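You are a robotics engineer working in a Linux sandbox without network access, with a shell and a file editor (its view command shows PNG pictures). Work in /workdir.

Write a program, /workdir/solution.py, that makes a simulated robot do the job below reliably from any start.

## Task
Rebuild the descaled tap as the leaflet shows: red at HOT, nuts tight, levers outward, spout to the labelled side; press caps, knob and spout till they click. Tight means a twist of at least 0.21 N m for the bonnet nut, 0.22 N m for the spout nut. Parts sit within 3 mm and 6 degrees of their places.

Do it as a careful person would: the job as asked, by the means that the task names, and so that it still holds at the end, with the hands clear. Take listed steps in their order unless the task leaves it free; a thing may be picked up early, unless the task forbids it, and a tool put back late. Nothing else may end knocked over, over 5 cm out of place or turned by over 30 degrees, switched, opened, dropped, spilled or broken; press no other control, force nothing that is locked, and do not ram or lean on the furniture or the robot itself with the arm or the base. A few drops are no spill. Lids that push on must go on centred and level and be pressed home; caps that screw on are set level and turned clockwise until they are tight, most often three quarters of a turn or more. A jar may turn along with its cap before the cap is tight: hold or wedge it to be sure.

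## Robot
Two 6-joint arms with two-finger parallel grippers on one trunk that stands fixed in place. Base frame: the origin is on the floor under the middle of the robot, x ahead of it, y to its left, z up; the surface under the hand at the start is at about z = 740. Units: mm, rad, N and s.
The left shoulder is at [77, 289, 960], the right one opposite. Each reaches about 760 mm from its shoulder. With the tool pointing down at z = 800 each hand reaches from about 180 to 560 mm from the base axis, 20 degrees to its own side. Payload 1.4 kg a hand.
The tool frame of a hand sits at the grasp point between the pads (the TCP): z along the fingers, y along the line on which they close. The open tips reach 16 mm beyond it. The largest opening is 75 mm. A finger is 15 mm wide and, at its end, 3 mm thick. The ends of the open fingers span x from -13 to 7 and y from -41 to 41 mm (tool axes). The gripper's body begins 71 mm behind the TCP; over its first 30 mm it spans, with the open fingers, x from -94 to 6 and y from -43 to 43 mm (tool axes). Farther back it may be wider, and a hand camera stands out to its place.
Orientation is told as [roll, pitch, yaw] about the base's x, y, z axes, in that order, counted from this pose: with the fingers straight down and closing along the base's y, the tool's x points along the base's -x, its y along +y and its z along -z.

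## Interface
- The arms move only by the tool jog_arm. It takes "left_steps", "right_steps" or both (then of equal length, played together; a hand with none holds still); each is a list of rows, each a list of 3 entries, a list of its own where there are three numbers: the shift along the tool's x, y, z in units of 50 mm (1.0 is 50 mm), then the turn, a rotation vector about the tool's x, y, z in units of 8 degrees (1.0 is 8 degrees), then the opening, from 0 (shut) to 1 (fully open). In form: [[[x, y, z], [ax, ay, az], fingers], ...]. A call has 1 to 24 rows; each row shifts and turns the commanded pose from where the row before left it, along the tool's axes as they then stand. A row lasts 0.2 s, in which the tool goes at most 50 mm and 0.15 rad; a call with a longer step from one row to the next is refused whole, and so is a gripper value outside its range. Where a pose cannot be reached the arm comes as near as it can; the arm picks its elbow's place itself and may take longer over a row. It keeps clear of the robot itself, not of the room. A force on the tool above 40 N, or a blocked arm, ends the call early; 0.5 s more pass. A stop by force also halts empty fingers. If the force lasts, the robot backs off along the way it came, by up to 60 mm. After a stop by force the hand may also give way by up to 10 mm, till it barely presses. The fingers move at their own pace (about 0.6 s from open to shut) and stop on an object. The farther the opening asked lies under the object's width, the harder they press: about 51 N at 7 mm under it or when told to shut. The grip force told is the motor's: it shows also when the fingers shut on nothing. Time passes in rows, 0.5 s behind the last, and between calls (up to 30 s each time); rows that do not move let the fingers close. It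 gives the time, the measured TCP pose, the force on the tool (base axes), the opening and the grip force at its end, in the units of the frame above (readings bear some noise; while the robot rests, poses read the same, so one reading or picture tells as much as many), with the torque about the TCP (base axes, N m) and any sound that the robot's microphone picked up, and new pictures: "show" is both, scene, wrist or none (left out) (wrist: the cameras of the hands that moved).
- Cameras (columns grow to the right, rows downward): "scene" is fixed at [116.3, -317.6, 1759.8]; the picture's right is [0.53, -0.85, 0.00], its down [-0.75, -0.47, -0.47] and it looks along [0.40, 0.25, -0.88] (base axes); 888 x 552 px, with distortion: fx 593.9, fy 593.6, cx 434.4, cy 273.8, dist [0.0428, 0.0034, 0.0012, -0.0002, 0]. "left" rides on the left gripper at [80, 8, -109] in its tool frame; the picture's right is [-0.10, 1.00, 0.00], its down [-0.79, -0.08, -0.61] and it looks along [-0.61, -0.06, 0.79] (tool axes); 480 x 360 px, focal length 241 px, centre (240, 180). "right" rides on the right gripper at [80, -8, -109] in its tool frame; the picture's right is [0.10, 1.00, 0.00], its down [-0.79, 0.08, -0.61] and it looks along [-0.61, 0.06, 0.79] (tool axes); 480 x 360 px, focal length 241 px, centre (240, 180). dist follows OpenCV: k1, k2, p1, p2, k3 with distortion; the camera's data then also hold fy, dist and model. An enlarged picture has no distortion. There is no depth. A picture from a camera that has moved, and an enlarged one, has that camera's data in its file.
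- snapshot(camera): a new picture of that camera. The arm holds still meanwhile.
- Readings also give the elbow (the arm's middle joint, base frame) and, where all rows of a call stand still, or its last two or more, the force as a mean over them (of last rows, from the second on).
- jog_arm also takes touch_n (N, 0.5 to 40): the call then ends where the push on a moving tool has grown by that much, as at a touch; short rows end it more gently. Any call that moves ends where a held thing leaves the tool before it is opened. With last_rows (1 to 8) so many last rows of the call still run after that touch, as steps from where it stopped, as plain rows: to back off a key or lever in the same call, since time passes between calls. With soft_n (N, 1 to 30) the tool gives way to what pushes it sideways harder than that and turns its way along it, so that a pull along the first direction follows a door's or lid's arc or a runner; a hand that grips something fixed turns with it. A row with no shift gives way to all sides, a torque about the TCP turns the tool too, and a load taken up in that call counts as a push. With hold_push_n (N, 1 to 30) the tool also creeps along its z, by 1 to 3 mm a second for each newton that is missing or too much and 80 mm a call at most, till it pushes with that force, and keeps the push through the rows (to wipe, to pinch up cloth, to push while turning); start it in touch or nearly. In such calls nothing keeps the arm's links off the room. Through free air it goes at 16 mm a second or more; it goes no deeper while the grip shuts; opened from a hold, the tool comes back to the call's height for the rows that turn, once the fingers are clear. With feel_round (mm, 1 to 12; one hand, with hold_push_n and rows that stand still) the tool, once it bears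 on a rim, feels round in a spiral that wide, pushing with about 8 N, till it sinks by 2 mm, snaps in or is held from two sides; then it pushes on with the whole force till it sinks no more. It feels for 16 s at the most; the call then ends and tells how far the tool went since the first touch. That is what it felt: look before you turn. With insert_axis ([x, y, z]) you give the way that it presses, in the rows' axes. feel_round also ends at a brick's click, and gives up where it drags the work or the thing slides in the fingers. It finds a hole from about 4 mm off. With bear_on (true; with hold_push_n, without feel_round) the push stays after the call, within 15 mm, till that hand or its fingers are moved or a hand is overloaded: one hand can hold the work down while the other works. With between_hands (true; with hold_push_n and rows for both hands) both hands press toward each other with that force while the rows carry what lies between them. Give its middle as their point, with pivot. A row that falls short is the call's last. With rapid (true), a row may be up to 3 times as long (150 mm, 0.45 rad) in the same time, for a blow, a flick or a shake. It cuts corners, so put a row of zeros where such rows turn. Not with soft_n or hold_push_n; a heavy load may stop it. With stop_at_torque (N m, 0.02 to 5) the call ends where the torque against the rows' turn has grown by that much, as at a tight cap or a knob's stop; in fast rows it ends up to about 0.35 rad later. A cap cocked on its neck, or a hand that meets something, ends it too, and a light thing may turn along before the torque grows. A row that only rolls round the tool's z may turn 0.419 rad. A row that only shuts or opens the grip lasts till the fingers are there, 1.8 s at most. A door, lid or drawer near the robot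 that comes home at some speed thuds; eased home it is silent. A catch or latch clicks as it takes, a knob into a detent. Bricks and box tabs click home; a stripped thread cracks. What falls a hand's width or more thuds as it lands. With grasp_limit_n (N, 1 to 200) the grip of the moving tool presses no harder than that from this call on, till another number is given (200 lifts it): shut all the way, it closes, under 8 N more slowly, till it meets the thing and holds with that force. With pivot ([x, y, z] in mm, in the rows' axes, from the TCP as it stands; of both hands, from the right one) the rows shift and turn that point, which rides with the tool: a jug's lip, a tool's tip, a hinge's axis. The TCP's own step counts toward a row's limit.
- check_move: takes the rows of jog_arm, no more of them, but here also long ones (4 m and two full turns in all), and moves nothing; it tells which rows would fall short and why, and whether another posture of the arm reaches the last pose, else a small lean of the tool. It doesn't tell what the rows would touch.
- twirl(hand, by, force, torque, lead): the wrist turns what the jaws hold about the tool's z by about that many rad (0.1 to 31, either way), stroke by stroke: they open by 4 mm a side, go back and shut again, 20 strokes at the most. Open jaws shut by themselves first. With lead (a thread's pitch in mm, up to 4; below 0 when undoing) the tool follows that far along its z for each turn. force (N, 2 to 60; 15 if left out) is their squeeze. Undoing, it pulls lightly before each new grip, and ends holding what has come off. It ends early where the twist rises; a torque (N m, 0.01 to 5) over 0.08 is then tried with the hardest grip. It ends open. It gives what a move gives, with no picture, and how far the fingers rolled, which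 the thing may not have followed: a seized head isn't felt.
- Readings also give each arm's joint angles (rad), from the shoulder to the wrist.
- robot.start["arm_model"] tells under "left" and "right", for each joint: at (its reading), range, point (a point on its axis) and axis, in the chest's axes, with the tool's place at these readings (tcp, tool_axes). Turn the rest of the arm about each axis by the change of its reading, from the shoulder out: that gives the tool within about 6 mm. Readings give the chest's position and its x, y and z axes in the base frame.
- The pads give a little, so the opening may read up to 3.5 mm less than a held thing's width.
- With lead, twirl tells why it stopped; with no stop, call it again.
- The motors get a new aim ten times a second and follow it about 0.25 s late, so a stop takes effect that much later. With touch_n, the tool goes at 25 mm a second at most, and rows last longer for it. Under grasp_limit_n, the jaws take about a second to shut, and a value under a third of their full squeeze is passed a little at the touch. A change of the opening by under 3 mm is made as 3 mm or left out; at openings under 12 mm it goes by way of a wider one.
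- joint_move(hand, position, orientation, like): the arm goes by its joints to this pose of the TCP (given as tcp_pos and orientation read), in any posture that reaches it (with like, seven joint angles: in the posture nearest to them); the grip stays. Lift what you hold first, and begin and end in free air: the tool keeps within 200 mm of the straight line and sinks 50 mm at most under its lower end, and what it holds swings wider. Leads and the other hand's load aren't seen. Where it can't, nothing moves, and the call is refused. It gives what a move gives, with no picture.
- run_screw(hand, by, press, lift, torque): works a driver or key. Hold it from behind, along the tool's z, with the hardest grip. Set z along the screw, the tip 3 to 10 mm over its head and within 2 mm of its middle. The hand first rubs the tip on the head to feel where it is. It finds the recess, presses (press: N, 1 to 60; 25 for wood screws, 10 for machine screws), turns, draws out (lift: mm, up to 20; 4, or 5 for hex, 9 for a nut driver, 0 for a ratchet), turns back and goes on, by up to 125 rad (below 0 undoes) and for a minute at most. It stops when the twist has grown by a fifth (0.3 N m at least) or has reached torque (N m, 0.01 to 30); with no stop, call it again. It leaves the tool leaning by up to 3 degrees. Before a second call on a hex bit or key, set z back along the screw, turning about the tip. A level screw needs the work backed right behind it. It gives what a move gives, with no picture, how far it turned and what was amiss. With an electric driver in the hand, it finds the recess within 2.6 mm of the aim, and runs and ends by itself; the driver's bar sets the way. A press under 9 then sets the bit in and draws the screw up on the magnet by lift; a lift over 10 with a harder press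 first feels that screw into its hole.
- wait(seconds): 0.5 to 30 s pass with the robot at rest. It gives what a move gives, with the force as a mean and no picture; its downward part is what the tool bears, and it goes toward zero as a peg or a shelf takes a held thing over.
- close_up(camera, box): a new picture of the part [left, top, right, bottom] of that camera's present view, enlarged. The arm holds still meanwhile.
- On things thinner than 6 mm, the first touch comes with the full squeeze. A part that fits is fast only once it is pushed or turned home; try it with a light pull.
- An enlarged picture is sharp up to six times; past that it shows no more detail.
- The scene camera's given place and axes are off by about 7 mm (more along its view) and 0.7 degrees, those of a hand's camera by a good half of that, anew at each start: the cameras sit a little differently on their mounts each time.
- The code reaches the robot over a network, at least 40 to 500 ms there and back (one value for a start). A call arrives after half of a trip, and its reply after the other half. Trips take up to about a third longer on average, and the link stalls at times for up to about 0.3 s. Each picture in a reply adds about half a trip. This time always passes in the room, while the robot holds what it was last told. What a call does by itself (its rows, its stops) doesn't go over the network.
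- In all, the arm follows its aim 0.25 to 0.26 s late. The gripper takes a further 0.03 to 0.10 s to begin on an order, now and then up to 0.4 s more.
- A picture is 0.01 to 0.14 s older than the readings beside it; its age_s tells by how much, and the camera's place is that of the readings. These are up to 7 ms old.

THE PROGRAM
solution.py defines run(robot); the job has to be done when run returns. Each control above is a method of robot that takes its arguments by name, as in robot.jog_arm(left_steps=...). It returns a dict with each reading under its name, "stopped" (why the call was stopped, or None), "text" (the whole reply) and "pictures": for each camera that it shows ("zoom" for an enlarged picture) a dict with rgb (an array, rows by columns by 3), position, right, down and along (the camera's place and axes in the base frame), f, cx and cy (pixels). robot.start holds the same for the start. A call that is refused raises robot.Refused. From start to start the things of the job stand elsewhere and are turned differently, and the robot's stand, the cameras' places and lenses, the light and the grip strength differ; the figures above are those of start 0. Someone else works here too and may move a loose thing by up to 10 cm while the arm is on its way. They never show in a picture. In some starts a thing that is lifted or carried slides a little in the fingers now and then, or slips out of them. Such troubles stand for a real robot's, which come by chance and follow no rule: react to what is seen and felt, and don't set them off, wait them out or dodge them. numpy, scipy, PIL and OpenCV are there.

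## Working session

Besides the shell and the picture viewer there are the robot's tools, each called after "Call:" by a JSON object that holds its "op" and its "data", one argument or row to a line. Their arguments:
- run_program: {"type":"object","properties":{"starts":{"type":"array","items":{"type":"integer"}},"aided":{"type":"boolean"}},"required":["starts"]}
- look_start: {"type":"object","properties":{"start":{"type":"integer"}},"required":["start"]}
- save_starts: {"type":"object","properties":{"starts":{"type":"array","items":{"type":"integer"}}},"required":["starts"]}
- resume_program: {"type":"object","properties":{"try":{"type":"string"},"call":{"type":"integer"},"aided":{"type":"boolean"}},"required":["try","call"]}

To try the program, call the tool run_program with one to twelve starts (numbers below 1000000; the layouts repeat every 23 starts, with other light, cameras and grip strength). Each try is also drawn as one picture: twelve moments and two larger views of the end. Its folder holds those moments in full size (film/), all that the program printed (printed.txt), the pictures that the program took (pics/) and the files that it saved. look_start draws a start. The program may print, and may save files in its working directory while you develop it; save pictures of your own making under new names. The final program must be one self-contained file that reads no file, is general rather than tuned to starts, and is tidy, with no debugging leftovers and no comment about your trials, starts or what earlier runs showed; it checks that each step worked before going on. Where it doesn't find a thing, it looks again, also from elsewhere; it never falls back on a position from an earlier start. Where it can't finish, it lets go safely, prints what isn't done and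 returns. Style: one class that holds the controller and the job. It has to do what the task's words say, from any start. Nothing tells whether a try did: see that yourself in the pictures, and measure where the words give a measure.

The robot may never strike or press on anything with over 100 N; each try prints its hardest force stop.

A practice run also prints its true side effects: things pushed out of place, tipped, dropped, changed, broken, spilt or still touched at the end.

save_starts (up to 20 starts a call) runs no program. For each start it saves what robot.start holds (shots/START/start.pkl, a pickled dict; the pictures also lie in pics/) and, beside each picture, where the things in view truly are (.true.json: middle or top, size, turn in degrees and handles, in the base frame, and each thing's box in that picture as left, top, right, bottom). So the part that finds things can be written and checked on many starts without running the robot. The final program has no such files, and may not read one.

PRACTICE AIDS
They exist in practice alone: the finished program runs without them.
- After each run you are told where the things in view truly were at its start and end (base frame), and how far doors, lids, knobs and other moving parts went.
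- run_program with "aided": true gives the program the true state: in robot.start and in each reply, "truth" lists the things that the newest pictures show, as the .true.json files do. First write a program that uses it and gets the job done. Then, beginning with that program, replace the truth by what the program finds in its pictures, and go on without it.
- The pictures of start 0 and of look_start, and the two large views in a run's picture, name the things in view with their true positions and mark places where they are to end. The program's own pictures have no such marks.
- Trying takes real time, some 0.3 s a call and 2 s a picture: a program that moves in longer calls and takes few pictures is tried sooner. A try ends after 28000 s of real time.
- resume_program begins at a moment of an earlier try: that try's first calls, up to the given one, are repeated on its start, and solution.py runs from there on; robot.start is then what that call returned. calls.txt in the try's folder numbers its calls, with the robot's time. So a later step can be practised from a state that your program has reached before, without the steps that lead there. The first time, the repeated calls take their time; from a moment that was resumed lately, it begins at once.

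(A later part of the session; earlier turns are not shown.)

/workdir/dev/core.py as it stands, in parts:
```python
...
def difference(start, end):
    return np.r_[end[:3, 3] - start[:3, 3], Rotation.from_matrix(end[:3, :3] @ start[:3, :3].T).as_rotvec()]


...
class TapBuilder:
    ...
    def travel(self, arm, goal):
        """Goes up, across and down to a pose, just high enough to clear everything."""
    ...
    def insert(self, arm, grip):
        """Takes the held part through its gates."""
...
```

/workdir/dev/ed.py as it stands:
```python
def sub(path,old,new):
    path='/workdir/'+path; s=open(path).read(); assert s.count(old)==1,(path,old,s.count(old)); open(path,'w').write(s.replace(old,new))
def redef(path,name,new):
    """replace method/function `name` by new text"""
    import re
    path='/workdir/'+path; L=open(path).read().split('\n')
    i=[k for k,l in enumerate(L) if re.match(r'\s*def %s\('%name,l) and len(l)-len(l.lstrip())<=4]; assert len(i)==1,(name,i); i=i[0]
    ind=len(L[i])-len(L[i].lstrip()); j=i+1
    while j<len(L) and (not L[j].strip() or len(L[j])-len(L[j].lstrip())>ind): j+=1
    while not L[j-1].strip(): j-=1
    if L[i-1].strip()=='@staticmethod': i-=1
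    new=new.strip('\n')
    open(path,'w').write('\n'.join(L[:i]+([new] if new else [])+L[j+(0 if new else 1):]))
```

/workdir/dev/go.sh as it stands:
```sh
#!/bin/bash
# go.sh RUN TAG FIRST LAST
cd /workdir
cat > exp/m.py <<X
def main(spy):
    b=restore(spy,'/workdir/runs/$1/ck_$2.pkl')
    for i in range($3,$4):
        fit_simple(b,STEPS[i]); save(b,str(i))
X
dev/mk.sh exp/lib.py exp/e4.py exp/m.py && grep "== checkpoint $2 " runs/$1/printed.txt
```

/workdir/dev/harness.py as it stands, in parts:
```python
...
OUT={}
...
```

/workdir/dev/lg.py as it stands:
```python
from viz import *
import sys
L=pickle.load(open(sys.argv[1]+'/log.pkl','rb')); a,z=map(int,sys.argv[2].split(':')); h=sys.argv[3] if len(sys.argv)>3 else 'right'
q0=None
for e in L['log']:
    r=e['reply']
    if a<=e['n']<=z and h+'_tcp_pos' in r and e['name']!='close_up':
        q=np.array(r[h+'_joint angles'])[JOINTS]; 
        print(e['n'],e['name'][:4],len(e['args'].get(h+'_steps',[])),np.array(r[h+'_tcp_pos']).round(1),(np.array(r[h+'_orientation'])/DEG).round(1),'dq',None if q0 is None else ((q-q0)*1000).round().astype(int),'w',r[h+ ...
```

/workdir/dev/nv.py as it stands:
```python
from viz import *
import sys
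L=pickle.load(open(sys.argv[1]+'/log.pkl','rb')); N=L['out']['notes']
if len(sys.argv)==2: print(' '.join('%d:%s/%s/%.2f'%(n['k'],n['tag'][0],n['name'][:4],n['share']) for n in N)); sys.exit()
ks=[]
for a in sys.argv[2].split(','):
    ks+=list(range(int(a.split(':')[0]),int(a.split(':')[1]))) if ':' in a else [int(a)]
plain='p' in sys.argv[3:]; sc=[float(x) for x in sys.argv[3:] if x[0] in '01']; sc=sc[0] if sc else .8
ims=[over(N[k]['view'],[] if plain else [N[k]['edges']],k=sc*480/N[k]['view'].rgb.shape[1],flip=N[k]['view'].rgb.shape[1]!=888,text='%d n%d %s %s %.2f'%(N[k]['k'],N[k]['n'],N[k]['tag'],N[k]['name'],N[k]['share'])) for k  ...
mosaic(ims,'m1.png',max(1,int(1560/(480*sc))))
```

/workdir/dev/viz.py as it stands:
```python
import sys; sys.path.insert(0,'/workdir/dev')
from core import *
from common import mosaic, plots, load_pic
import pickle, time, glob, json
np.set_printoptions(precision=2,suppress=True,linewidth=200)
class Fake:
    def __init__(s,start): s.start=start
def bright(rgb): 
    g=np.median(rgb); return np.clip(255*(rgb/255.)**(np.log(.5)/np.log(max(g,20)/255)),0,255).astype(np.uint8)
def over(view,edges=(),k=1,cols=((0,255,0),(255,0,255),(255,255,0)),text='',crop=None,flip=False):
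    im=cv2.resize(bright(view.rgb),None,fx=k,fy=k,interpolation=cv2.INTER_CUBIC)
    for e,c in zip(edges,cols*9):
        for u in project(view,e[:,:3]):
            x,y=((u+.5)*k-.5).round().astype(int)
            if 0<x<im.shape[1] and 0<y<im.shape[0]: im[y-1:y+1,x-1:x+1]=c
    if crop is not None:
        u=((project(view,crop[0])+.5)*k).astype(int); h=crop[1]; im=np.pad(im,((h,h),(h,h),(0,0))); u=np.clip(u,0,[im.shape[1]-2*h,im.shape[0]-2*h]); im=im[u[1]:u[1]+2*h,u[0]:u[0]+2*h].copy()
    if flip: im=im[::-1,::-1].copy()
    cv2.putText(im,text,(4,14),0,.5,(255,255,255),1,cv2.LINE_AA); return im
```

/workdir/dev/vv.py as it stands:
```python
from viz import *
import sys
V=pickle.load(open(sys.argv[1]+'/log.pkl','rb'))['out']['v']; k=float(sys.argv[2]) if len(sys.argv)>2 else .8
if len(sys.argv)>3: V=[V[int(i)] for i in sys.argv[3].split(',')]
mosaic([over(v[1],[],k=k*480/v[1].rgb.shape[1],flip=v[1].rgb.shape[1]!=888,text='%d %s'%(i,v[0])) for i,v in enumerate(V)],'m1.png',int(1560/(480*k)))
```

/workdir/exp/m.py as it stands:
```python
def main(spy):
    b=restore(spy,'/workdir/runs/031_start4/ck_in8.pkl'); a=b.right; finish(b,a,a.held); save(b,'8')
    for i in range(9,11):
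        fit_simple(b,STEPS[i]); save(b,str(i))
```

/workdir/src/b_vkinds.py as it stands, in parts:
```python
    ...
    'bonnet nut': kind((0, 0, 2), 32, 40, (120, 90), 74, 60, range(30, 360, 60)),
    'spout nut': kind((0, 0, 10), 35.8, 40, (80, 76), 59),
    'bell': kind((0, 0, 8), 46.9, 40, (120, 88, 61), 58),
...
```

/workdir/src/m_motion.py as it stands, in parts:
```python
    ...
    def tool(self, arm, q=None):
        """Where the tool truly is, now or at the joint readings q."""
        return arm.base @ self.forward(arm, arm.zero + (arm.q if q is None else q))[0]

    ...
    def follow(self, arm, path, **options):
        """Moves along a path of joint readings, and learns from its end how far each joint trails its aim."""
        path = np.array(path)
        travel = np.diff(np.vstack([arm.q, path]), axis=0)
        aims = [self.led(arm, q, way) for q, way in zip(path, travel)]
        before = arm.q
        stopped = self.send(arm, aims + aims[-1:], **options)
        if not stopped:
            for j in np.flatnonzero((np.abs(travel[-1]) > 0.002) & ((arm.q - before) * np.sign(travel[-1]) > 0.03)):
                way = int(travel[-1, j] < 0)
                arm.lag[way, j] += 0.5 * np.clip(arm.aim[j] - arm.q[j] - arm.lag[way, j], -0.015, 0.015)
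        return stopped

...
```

```bash
cd /workdir; grep -v "held cam\|dip lead\|take \|twist 0 60 0.[01]" runs/033_start4/printed.txt | cut -c1-120 | head -80; python3 dev/vv.py runs/033_start4 0.6
```

```text
h 4.172227688726821
    placed [  0.4    0.58   3.67   0.59  -0.63 -60.  ] [0.9]
    placed [  0.37   0.68   2.65   0.57  -0.67 -60.02] [0.9]
    placed [  0.44   0.54   1.74   0.77  -0.64 -59.37] [0.91]
    placed [  0.47   0.27   1.06   0.63  -0.4  -59.48] [0.97]
    placed [  0.64   0.25   0.32   0.3   -0.33 -59.08] [0.97]
   [749] jog_arm stopped in row 16 (right hand): the torque grew by the amount asked; the commanded pose is now the meas
    twist 57 60 0.45 31.4 
    twist 60 63 0.58 31.4 
bonnet nut: tight
    placed [  0.59  -0.15  -0.13   0.18  -0.2  -59.55] [1.]
== checkpoint 8 call 759 t 1431.0
## bonnet nut -1 left relay tilt 38
    settled [ 0.03 -0.3   0.73  0.45 -0.1  -0.04]
    width 31.4 36.2
## bonnet nut -1 right  tilt 14
    settled [ 0.   -0.56 -0.36 -0.08 -0.12 -0.3 ]
    width 31.4 37.0
    line_up 120 h 12.5 [ 3.63  1.06 -8.5   0.01 -0.09  0.2 ]
    line_up 120 h 3.6 [ 0.26 -0.18 -0.   -0.16 -0.04  0.29]
    gate 120 sunk 13.1 at -7.8 [-1.38 -0.07  0.    1.95  0.76  0.  ]
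    line_up 90 h 22.2 [  2.54   0.42 -18.22   0.32  -1.42   0.3 ]
    line_up 90 h 3.1 [ 0.4  -0.09 -0.   -0.13 -0.41  0.22]
    gate 90 sunk 9.3 at -5.1 [-0.38 -0.53  0.    2.19  0.69  0.  ]
== checkpoint in9 call 830 t 1581.2
h 4.196391253038428
    placed [ -0.5    0.15   4.    -0.59  -0.4  162.56] [0.98]
    placed [ -0.51   0.12   3.04  -0.53  -0.37 162.22] [0.98]
    placed [ -0.48   0.19   1.95  -0.77  -0.37 162.6 ] [0.98]
    placed [ -0.46   0.09   1.04  -0.67  -0.22 162.57] [0.98]
    placed [ -0.2   -0.12  -0.17   0.8   -0.65 162.87] [0.98]
   [931] jog_arm stopped in row 16 (right hand): the torque grew by the amount asked; the commanded pose is now the meas
    twist 0 60 -0.05 31.4 stopped in row 16 (right hand): the torque grew by the amount asked; the commanded pose is now
    twist 57 60 0.46 31.4 
bonnet nut: tight
    placed [ -0.2   -0.08  -0.14  -0.53  -0.66 164.81] [0.98]
== checkpoint 9 call 940 t 1824.5
## spout nut 0 right  tilt 14
    settled [ 0.39  0.19 -0.53  0.24 -0.19  0.01]
    width 34.8 36.1
    line_up 80 h -2.4 [10.53  4.91  6.43 -0.11 -2.31  0.04]
    line_up 80 h 6.8 [ 3.82  3.98 -0.   -0.16  0.61 -0.09]
    line_up 80 h 7.5 [-1.65  0.4  -3.53 -0.44  0.11  0.13]
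    line_up 80 h 6.8 [ 0.69  0.64 -0.   -0.51  0.15  0.13]
    line_up 80 h 6.8 [ 0.06  0.13 -0.   -0.69  0.47  0.13]
    gate 80 sunk 15.8 at -7.6 [-0.37 -0.08  0.    0.46  1.46  0.  ]
    line_up 76 h -3.6 [ 1.79  0.75  7.63  0.29 -1.44  0.1 ]
    line_up 76 h 1.5 [ 2.   -1.97 -0.   -0.76 -1.17 -0.03]
    line_up 76 h 2.9 [ 0.41  1.43 -0.    0.5  -0.79 -0.04]
    line_up 76 h 0.6 [ 1.25 -0.62  3.42 -0.19 -1.43  0.08]
    line_up 76 h 2.8 [-0.75  1.07 -0.    0.66 -1.15 -0.05]
    line_up 76 h 2.7 [-0.09 -0.23 -0.    0.39 -1.33  0.04]
    gate 76 sunk 17.9 at -13.4 [ 0.28  0.4   0.    0.12 -0.12  0.  ]
== checkpoint in10 call 1025 t 1950.0
h 3.581666538496961
    placed [ 0.36  0.41  3.14  0.46 -0.32 57.09] [0.84 0.82]
    placed [ 0.29  0.27  2.31  0.37  0.1  -0.  ] [0.82 0.83]
    placed [ 0.39  0.5   1.2   0.59 -0.15  0.  ] [0.84 0.85]
    placed [ 0.02  0.07  0.28 -0.03  0.27 -0.  ] [0.84 0.86]
    placed [ 0.35  0.51 -0.87  0.49 -0.13  0.  ] [0.81 0.82]
   [1125] jog_arm stopped in row 15 (right hand): the torque grew by the amount asked; the commanded pose is now the mea
    twist 0 60 -0.13 34.4 stopped in row 15 (right hand): the torque grew by the amount asked; the commanded pose is now
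    twist 55 58 0.44 34.4 
    twist 58 61 0.6 34.8 
spout nut: tight
    placed [-0.05  0.41 -0.79  0.2  -0.14 -0.  ] [0.83 0.83 0.83 0.83 0.83 0.83 0.47 0.43]
== checkpoint 10 call 1135 t 2201.5
calls 1135 sim t 2201.5 real 964 cpu 50
```

View /workdir/m1.png

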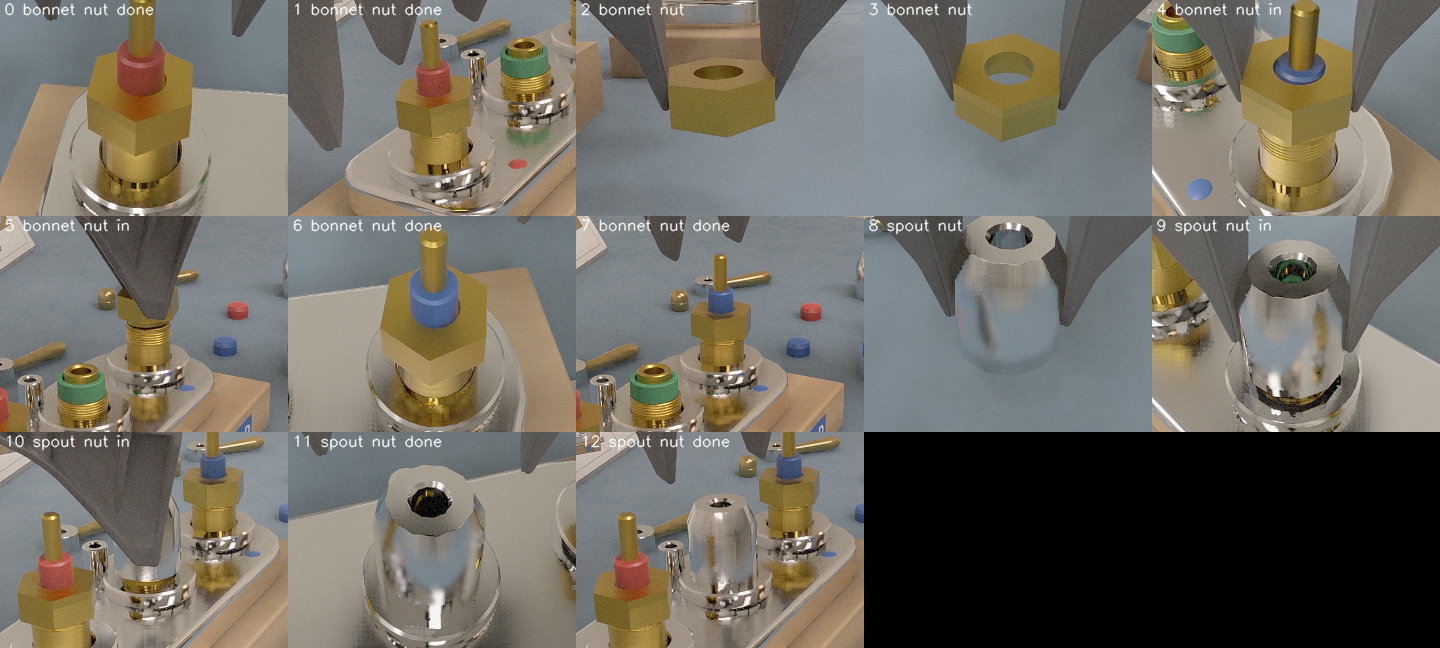

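```bash
cd /workdir && grep -A14 "## spout nut" runs/033_start4/printed.txt | cut -c1-130; python3 dev/lg.py runs/033_start4 952:972 | cut -c1-170
```

```text
## spout nut 0 right  tilt 14
    take 40 [ 518.59 -482.92  739.8 ] [ 0.21 -3.55 39.09 -0.72  0.08 -1.06]
    take 14 [ 519.66 -482.27  739.41] [-0.77 -2.44 14.64 -0.47 -0.03 -0.15]
    take 3 [ 518.98 -481.99  739.66] [-0.48 -1.37  2.92 -0.35  0.06 -0.25]
    settled [ 0.39  0.19 -0.53  0.24 -0.19  0.01]
    width 34.8 36.1
    held cam [-0.72  0.25 -1.54] grip change [ 2.89  2.82 -0.43  1.88 -0.49  0.  ] 0.67
    line_up 80 h -2.4 [10.53  4.91  6.43 -0.11 -2.31  0.04]
    held cam [-0.66 -0.38 -2.05] grip change [-3.05 -2.85  3.   -0.23 -1.3   0.  ] 0.82
    line_up 80 h 6.8 [ 3.82  3.98 -0.   -0.16  0.61 -0.09]
    held cam [-0.15 -1.32 -2.38] grip change [ 0.01  0.18  0.02  0.25  0.03 -0.  ] 0.84
    line_up 80 h 7.5 [-1.65  0.4  -3.53 -0.44  0.11  0.13]
    held cam [-0.44 -1.25 -2.  ] grip change [ 0.04 -0.04 -0.01 -0.08 -0.06  0.  ] 0.83
    line_up 80 h 6.8 [ 0.69  0.64 -0.   -0.51  0.15  0.13]
    held cam [-0.41 -1.16 -2.36] grip change [ 0.05  0.04 -0.    0.07 -0.05 -0.  ] 0.85
952 jog_ 8 [ 520.3 -481.   807.6] [ -1.1 -17.8 -20.3] dq None w 34.8 36.3 F [ 0  1 -3] Tz 0.04
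954 jog_ 14 [ 560.2 -315.9  925.3] [ -1.8 -18.    5.3] dq [ 344  -37 -405  438  -21  -96] w 34.8 36.5 F [-7  0 -2] Tz -0.03
955 jog_ 13 [509.7 -99.1 849.5] [ -1.5 -14.1  38.9] dq [ 453   49  204 -185  -30 -133] w 34.4 36.2 F [3 2 5] Tz -0.02
958 jog_ 8 [519.  -95.5 856.7] [ -2.8 -15.5  39.2] dq [  6  12 -47   7  17   2] w 34.4 35.4 F [ 0 -2  2] Tz 0.0
959 jog_ 5 [522.  -94.7 860.6] [ -2.9 -16.3  38.9] dq [-2 -3 -7 -3 -3  4] w 34.4 35.5 F [-4 -3 -3] Tz -0.02
960 jog_ 5 [516.4 -97.7 851.2] [ -2.  -14.3  37.7] dq [-4 19 -2 19  0 15] w 34.4 35.1 F [2 0 0] Tz -0.02
961 jog_ 5 [517.6 -94.4 856.1] [ -1.9 -15.3  37.9] dq [  4 -11   0  -5  -7   0] w 34.4 35.7 F [2 1 0] Tz 0.0
962 jog_ 5 [518.5 -95.8 856.2] [ -2.3 -15.3  39.4] dq [ -2  -1   2  -4   0 -24] w 34.4 35.8 F [-2 -1 -2] Tz 0.02
963 jog_ 5 [519.4 -94.6 856.5] [ -2.2 -15.6  39.1] dq [ 0  1 -2 -1 -2  5] w 34.4 35.9 F [2 0 0] Tz 0.0
966 jog_ 6 [522.7 -91.9 853.4] [ -1.9 -14.6  38.9] dq [  2  49 -80  47   0   4] w 34.4 35.7 F [1 0 0] Tz 0.01
967 jog_ 5 [524.2 -90.6 855.1] [ -1.6 -15.3  38.5] dq [-2 -3  2 -9 -5  7] w 34.4 35.3 F [2 0 0] Tz 0.01
968 jog_ 5 [523.6 -90.5 854.4] [ -1.5 -15.3  38. ] dq [ 2 -2  5 -2  0  8] w 34.4 35.4 F [-4 -2 -1] Tz 0.02
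969 jog_ 5 [523.  -89.7 855.1] [ -1.5 -15.3  38.2] dq [ 2  0 -2  2  0 -1] w 34.4 36.0 F [-2 -1 -2] Tz 0.02
970 jog_ 5 [524.2 -91.5 857. ] [ -2.2 -15.1  38.8] dq [  0   0  -7   9   9 -11] w 34.4 35.4 F [-4 -2 -1] Tz 0.05
971 jog_ 5 [524.1 -90.8 857.5] [ -1.9 -15.2  38. ] dq [ 0  0 -3  2 -2 12] w 34.4 35.7 F [ 1  1 -1] Tz -0.01
```

```bash
cd /workdir && python3 - <<'E'
import sys; sys.path.insert(0,'/workdir/dev')
from ed import *
sub('src/m_motion.py','''        """Moves along a path of joint readings, and learns from its end how far each joint trails its aim."""
        path = np.array(path)
''','''        """Moves along a path of joint readings, slowing down toward its end so as not to overshoot.  Learns from the end
        how far each joint trails its aim."""
        lengths = np.abs(np.diff([arm.q, *path], axis=0)).max(1)
        pieces = (lengths / (0.018 + 0.45 * (lengths.sum() - lengths.cumsum()))).astype(int) + 1
        path = np.vstack([np.linspace(a, b, count + 1)[1:] for a, b, count in zip([arm.q, *path], path, pieces)])
''')
sub('src/m_motion.py','''        if not stopped:
            for j in''','''        OUT.setdefault('ends', []).append((self.robot.n, arm.name, arm.held and arm.held.name, arm.q, path[-1], travel[-1], arm.aim, difference(self.tool(arm, path[-1]), self.tool(arm))))  # DEV
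        if not stopped:
            for j in''')
sub('src/m_motion.py',"np.abs(travel[-1]) > 0.002","np.abs(travel[-1]) > 0.001")
sub('src/b_vkinds.py',"(80, 76), 59)","(80,), 58)")
E
dev/go.sh 033_start4 10 11 17
```

```text
== checkpoint 10 call 1135 t 2201.5
```

Call:
{"op": "resume_program", "data": {
  "try": "033_start4",
  "call": 1135
}}

```text
start 4: the program ran to its end; ended at 2509 s after 208 calls; force stops 0; side effects: none; picture: runs/034_start4/film.png
truly, at the start (base frame, mm): trim ring middle [406.0, -224.0, 744.0], turned -99.0 degrees; trim ring middle [378.0, -322.0, 744.0], turned -89.0 degrees; trim ring middle [421.0, -468.0, 744.0], turned -68.0 degrees; seat washer middle [407.0, 106.0, 745.0], turned -110.0 degrees; red cartridge middle [585.0, 220.0, 791.0], turned -90.0 degrees; valve bell middle [456.0, -318.0, 761.0], turned -94.0 degrees; tap lever middle [654.0, -234.0, 746.0], turned -107.0 degrees; seat washer middle [395.0, 159.0, 745.0], turned -57.0 degrees; blue cartridge middle [585.0, 275.0, 791.0], turned -90.0 degrees; valve bell middle [466.0, -394.0, 761.0], turned -99.0 degrees; tap lever middle [647.0, -447.0, 746.0], turned -127.0 degrees; spout seal middle [421.0, 46.0, 745.0], turned -59.0 degrees; lift rod middle [585.0, 165.0, 785.0], turned -90.0 degrees; bonnet nut middle [490.0, 169.0, 747.0], turned -106.0 degrees; red index cap middle [553.0, -404.0, 746.0], turned -92.0 degrees; bonnet nut middle [437.0, 271.0, 747.0], turned -120.0 degrees
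truly, at the end (base frame, mm): trim ring middle [519.0, -101.0, 794.0], turned -101.0 degrees; trim ring middle [519.0, -24.0, 794.0], turned -54.0 degrees; trim ring middle [520.0, -176.0, 794.0], turned -29.0 degrees; red cartridge middle [520.0, -24.0, 833.0], turned -118.0 degrees; valve bell middle [519.0, -24.0, 819.0], turned -58.0 degrees; tap lever middle [515.0, -201.0, 845.0], turned -101.0 degrees; blue cartridge middle [520.0, -176.0, 833.0], turned -134.0 degrees; valve bell middle [519.0, -176.0, 819.0], turned -70.0 degrees; tap lever middle [647.0, -447.0, 746.0], turned -127.0 degrees; spout seal middle [520.0, -100.0, 811.0], turned -84.0 degrees; lift rod middle [585.0, 165.0, 785.0], turned -90.0 degrees; bonnet nut middle [520.0, -176.0, 821.0], turned -44.0 degrees; red index cap middle [553.0, -404.0, 746.0], turned -92.0 degrees; bonnet nut middle [520.0, -24.0, 821.0], turned -90.0 degrees; blue index cap middle [533.0, -327.0, 746.0], turned -83.0 degrees; spout nut middle [520.0, -100.0, 818.0], turned -36.0 degrees
7  -1.19] grip change [ 0.31 -0.12 -0.19 -0.21 -0.17 -0.  ] 0.82
    line_up 61 h 4.7 [ 0.55  0.85 -0.   -0.01  0.66  0.24]
    held cam [-0.33 -0.89 -1.23] grip change [ 0.06  0.07  0.01  0.09 -0.08  0.  ] 0.81
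    line_up 61 h 4.7 [ 0.45  0.3  -0.   -0.22  0.69  0.22]
      dip lead 27 left 1.5 [-0.9 -0.3  1.4]
    held cam [ 0.17 -0.9  -0.02] grip change [-0.08 -0.15 -0.28 -0.3   0.46 -0.  ] 0.80
    gate 61 sunk 7.6 at -2.0 [-0.74 -0.47  0.    0.46  0.78  0.  ]
== checkpoint in12 call 1284 t 2421.7
    bear 2 [-1.4 -1.2  2.4]
    held cam [ 0.67 -1.36  0.84] grip change [ 0.1   0.19  0.28  0.36 -0.55  0.  ] 0.88
    placed [ -0.29   0.37  -0.38   0.06  -0.73 118.02] [0.87]
== checkpoint 12 call 1295 t 2432.7
## lever -1 right  tilt 32
    take 40 [ 664.23 -217.77  740.58] [ 0.76  6.43 46.1  -0.58 -0.35  0.4 ]
    take 14 [ 662.39 -216.52  740.34] [ 3.49  0.15 19.27 -0.16 -0.7   0.19]
    take 3 [ 661.44 -214.86  740.14] [ 2.17  0.11  6.5   0.04 -0.37  0.04]
    settled [-1.21  0.27  0.87 -0.65  0.46  0.24]
    width 23.3 36.7
    held cam [ 0.6  -1.23 -0.71] grip change [-3.31 -2.18  2.39  0.08 -0.25  0.84] 0.76
    line_up 120 h 16.0 [  2.53   6.64 -11.99   0.37   0.09  -0.8 ]
    held cam [-0.14 -0.43 -1.41] grip change [ 0.5   0.34 -0.25 -0.03 -0.35  1.18] 0.71
    line_up 120 h 2.6 [ 0.23 -0.87 -0.   -0.55 -0.45 -1.55]
    held cam [-0.3  -0.46 -1.02] grip change [ 0.09 -0.11 -0.08 -0.78 -0.28 -0.07] 0.69
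    line_up 120 h 2.8 [ 0.2  -0.03 -0.    0.5  -0.12 -1.57]
      dip lead 27 left -6.0 [-2.6  0.4  0.3]
    held cam [ 0.59 -0.87 -0.01] grip change [-0.15 -0.28  0.11 -1.22 -0.38 -0.36] 0.68
    gate 120 sunk 12.5 at -8.7 [-0.19 -0.3   0.   -1.95  0.85  0.  ]
== checkpoint in13 call 1334 t 2496.9
    bear 2 [-2.  -0.1  3.3]
    held cam [ 1.15 -0.78 -0.4 ] grip change [-0.47 -0.58  0.19  0.04  0.4   0.69] 0.67
    placed [ 0.2   1.92  0.41  9.82  0.03 -1.7 ] [0.55 0.6  0.6  0.6  0.6  0.68 0.51 0.4 ]
Traceback (most recent call last):
  File "solution.py", line 1592, in run
    try: main(spy)
         ~~~~^^^^^
  File "solution.py", line 1657, in main
    fit_simple(b,STEPS[i]); save(b,str(i))
    ~~~~~~~~~~^^^^^^^^^^^^
  File "solution.py", line 1637, in fit_simple
    finish(b,a,p)
    ~~~~~~^^^^^^^
  File "solution.py", line 1651, in finish
    b.see_home(a,p)
    ~~~~~~~~~~^^^^^
  File "solution.py", line 1492, in see_home
    raise Setback('it does not go home')
<run_path>.Setback: it does not go home
calls 1343 sim t 2508.5 real 273 cpu 29
```

```bash
cd /workdir; grep -v "held cam\|dip lead\|take " runs/034_start4/printed.txt | cut -c1-110 | head -50; python3 dev/nv.py runs/034_start4 | tail -c 900; python3 dev/vv.py runs/034_start4 0.6
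```

```text
## bell 1 right  tilt 26
    settled [-0.14 -0.3  -0.58 -1.05  0.03 -0.01]
    width 46.2 36.1
    line_up 120 h 14.7 [  3.88   4.43 -10.68  -0.03  -0.07   0.04]
    line_up 120 h 2.6 [-0.85  0.19 -0.   -0.28  0.37  0.04]
    line_up 120 h 3.8 [ 0.99 -0.71 -0.   -0.68 -0.14  0.05]
    line_up 120 h 3.9 [ 0.64 -0.31 -0.   -0.56 -0.03  0.04]
    gate 120 sunk 17.3 at -12.8 [-2.99 -0.97  0.   -1.31  1.08 -0.  ]
    line_up 88 h 19.2 [  3.93   1.58 -15.24   0.62  -1.51   0.18]
    line_up 88 h 2.5 [-0.08 -0.96 -0.   -0.36  0.21  0.08]
    line_up 88 h 2.3 [ 0.63 -0.53 -0.   -0.28 -0.05  0.06]
    line_up 88 h 2.4 [ 0.3  -0.1  -0.   -0.11  0.04  0.06]
    gate 88 sunk 9.3 at -6.1 [-0.63 -0.33  0.   -0.57  0.58 -0.  ]
    line_up 61 h 20.9 [  1.78   1.07 -16.94   0.23  -0.75   0.08]
    line_up 61 h 3.5 [ 0.9   1.55 -0.    0.25 -0.64 -0.  ]
    line_up 61 h 4.0 [-0.27  0.23 -0.   -0.06 -0.41 -0.02]
    gate 61 sunk 6.8 at -2.1 [-0.05 -0.25  0.   -0.68  0.75 -0.  ]
== checkpoint in11 call 1215 t 2323.5
    bear 2 [-1.4 -1.3  2.8]
    placed [ -0.25   0.19  -0.68  -0.15   0.58 -53.81] [0.87]
== checkpoint 11 call 1226 t 2334.4
## bell -1 right  tilt 14
    settled [0.35 0.26 0.68 0.26 0.01 0.1 ]
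    width 45.9 36.5
    line_up 120 h 17.9 [  0.47   0.78 -13.91  -0.13   0.09   0.05]
    line_up 120 h 1.4 [ 0.24 -0.97 -0.   -0.13  0.05  0.13]
    line_up 120 h 1.4 [ 0.11  0.04 -0.    0.27  0.19  0.22]
    gate 120 sunk 10.3 at -7.9 [-1.75 -0.55  0.    0.9   1.2   0.  ]
    line_up 88 h 24.1 [  2.92   0.9  -20.13   0.47  -1.16   0.33]
    line_up 88 h 3.3 [-0.14  0.12 -0.    0.13  0.12  0.38]
    gate 88 sunk 11.8 at -7.3 [-1.46 -0.75  0.    0.95  0.88  0.  ]
    line_up 61 h 19.7 [  2.97   1.2  -15.66   0.23  -1.05   0.24]
    line_up 61 h 4.7 [ 0.55  0.85 -0.   -0.01  0.66  0.24]
    line_up 61 h 4.7 [ 0.45  0.3  -0.   -0.22  0.69  0.22]
    gate 61 sunk 7.6 at -2.0 [-0.74 -0.47  0.    0.46  0.78  0.  ]
== checkpoint in12 call 1284 t 2421.7
    bear 2 [-1.4 -1.2  2.4]
    placed [ -0.29   0.37  -0.38   0.06  -0.73 118.02] [0.87]
== checkpoint 12 call 1295 t 2432.7
## lever -1 right  tilt 32
    settled [-1.21  0.27  0.87 -0.65  0.46  0.24]
    width 23.3 36.7
    line_up 120 h 16.0 [  2.53   6.64 -11.99   0.37   0.09  -0.8 ]
    line_up 120 h 2.6 [ 0.23 -0.87 -0.   -0.55 -0.45 -1.55]
    line_up 120 h 2.8 [ 0.2  -0.03 -0.    0.5  -0.12 -1.57]
    gate 120 sunk 12.5 at -8.7 [-0.19 -0.3   0.   -1.95  0.85  0.  ]
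== checkpoint in13 call 1334 t 2496.9
    bear 2 [-2.  -0.1  3.3]
    placed [ 0.2   1.92  0.41  9.82  0.03 -1.7 ] [0.55 0.6  0.6  0.6  0.6  0.68 0.51 0.4 ]
Traceback (most recent call last):
:r/bell/0.86 91:r/bell/0.95 92:m/bell/0.81 93:m/bell/0.81 94:r/bell/0.84 95:r/bell/0.94 96:m/bell/0.80 97:m/bell/0.80 98:r/bell/0.84 99:r/bell/0.94 100:m/bell/0.88 101:m/bell/0.88 102:r/bell/0.82 103:r/bell/0.93 104:m/bell/0.87 105:m/bell/0.87 106:m/leve/0.89 107:m/leve/0.80 108:m/leve/0.79 109:r/bell/0.84 110:r/bell/0.95 111:m/leve/0.76 112:m/leve/0.76 113:r/bell/0.81 114:r/bell/0.94 115:m/leve/0.71 116:m/leve/0.71 117:r/bell/0.82 118:r/bell/0.92 119:m/leve/0.69 120:m/leve/0.69 121:r/bell/0.82 122:r/bell/0.94 123:m/leve/0.68 124:m/leve/0.68 125:r/bell/0.80 126:r/bell/0.93 127:m/leve/0.67 128:m/leve/0.67 129:r/bell/0.78 130:r/bell/0.91 131:m/leve/0.55 132:m/leve/0.55 133:m/leve/0.60 134:m/leve/0.60 135:m/leve/0.60 136:m/leve/0.60 137:m/leve/0.60 138:m/leve/0.60 139:m/leve/0.60 140:m/leve/0.60 141:m/leve/0.68 142:m/leve/0.68 143:m/leve/0.51 144:m/leve/0.51 145:m/leve/0.40 146:m/leve/0.40
```

View /workdir/m1.png

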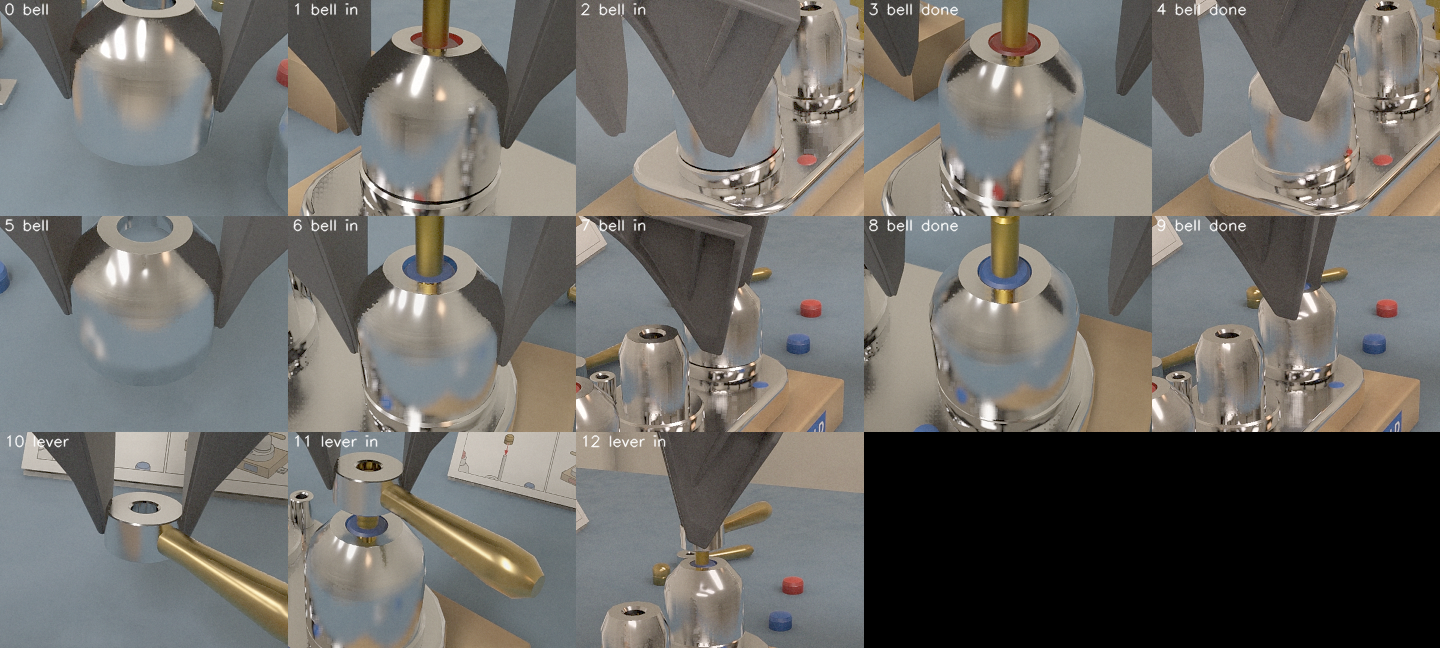

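```bash
cd /workdir && python3 dev/nv.py runs/034_start4 106,108,111,112,127,128,141,142,129 1.05
```

```text
(no output)
```

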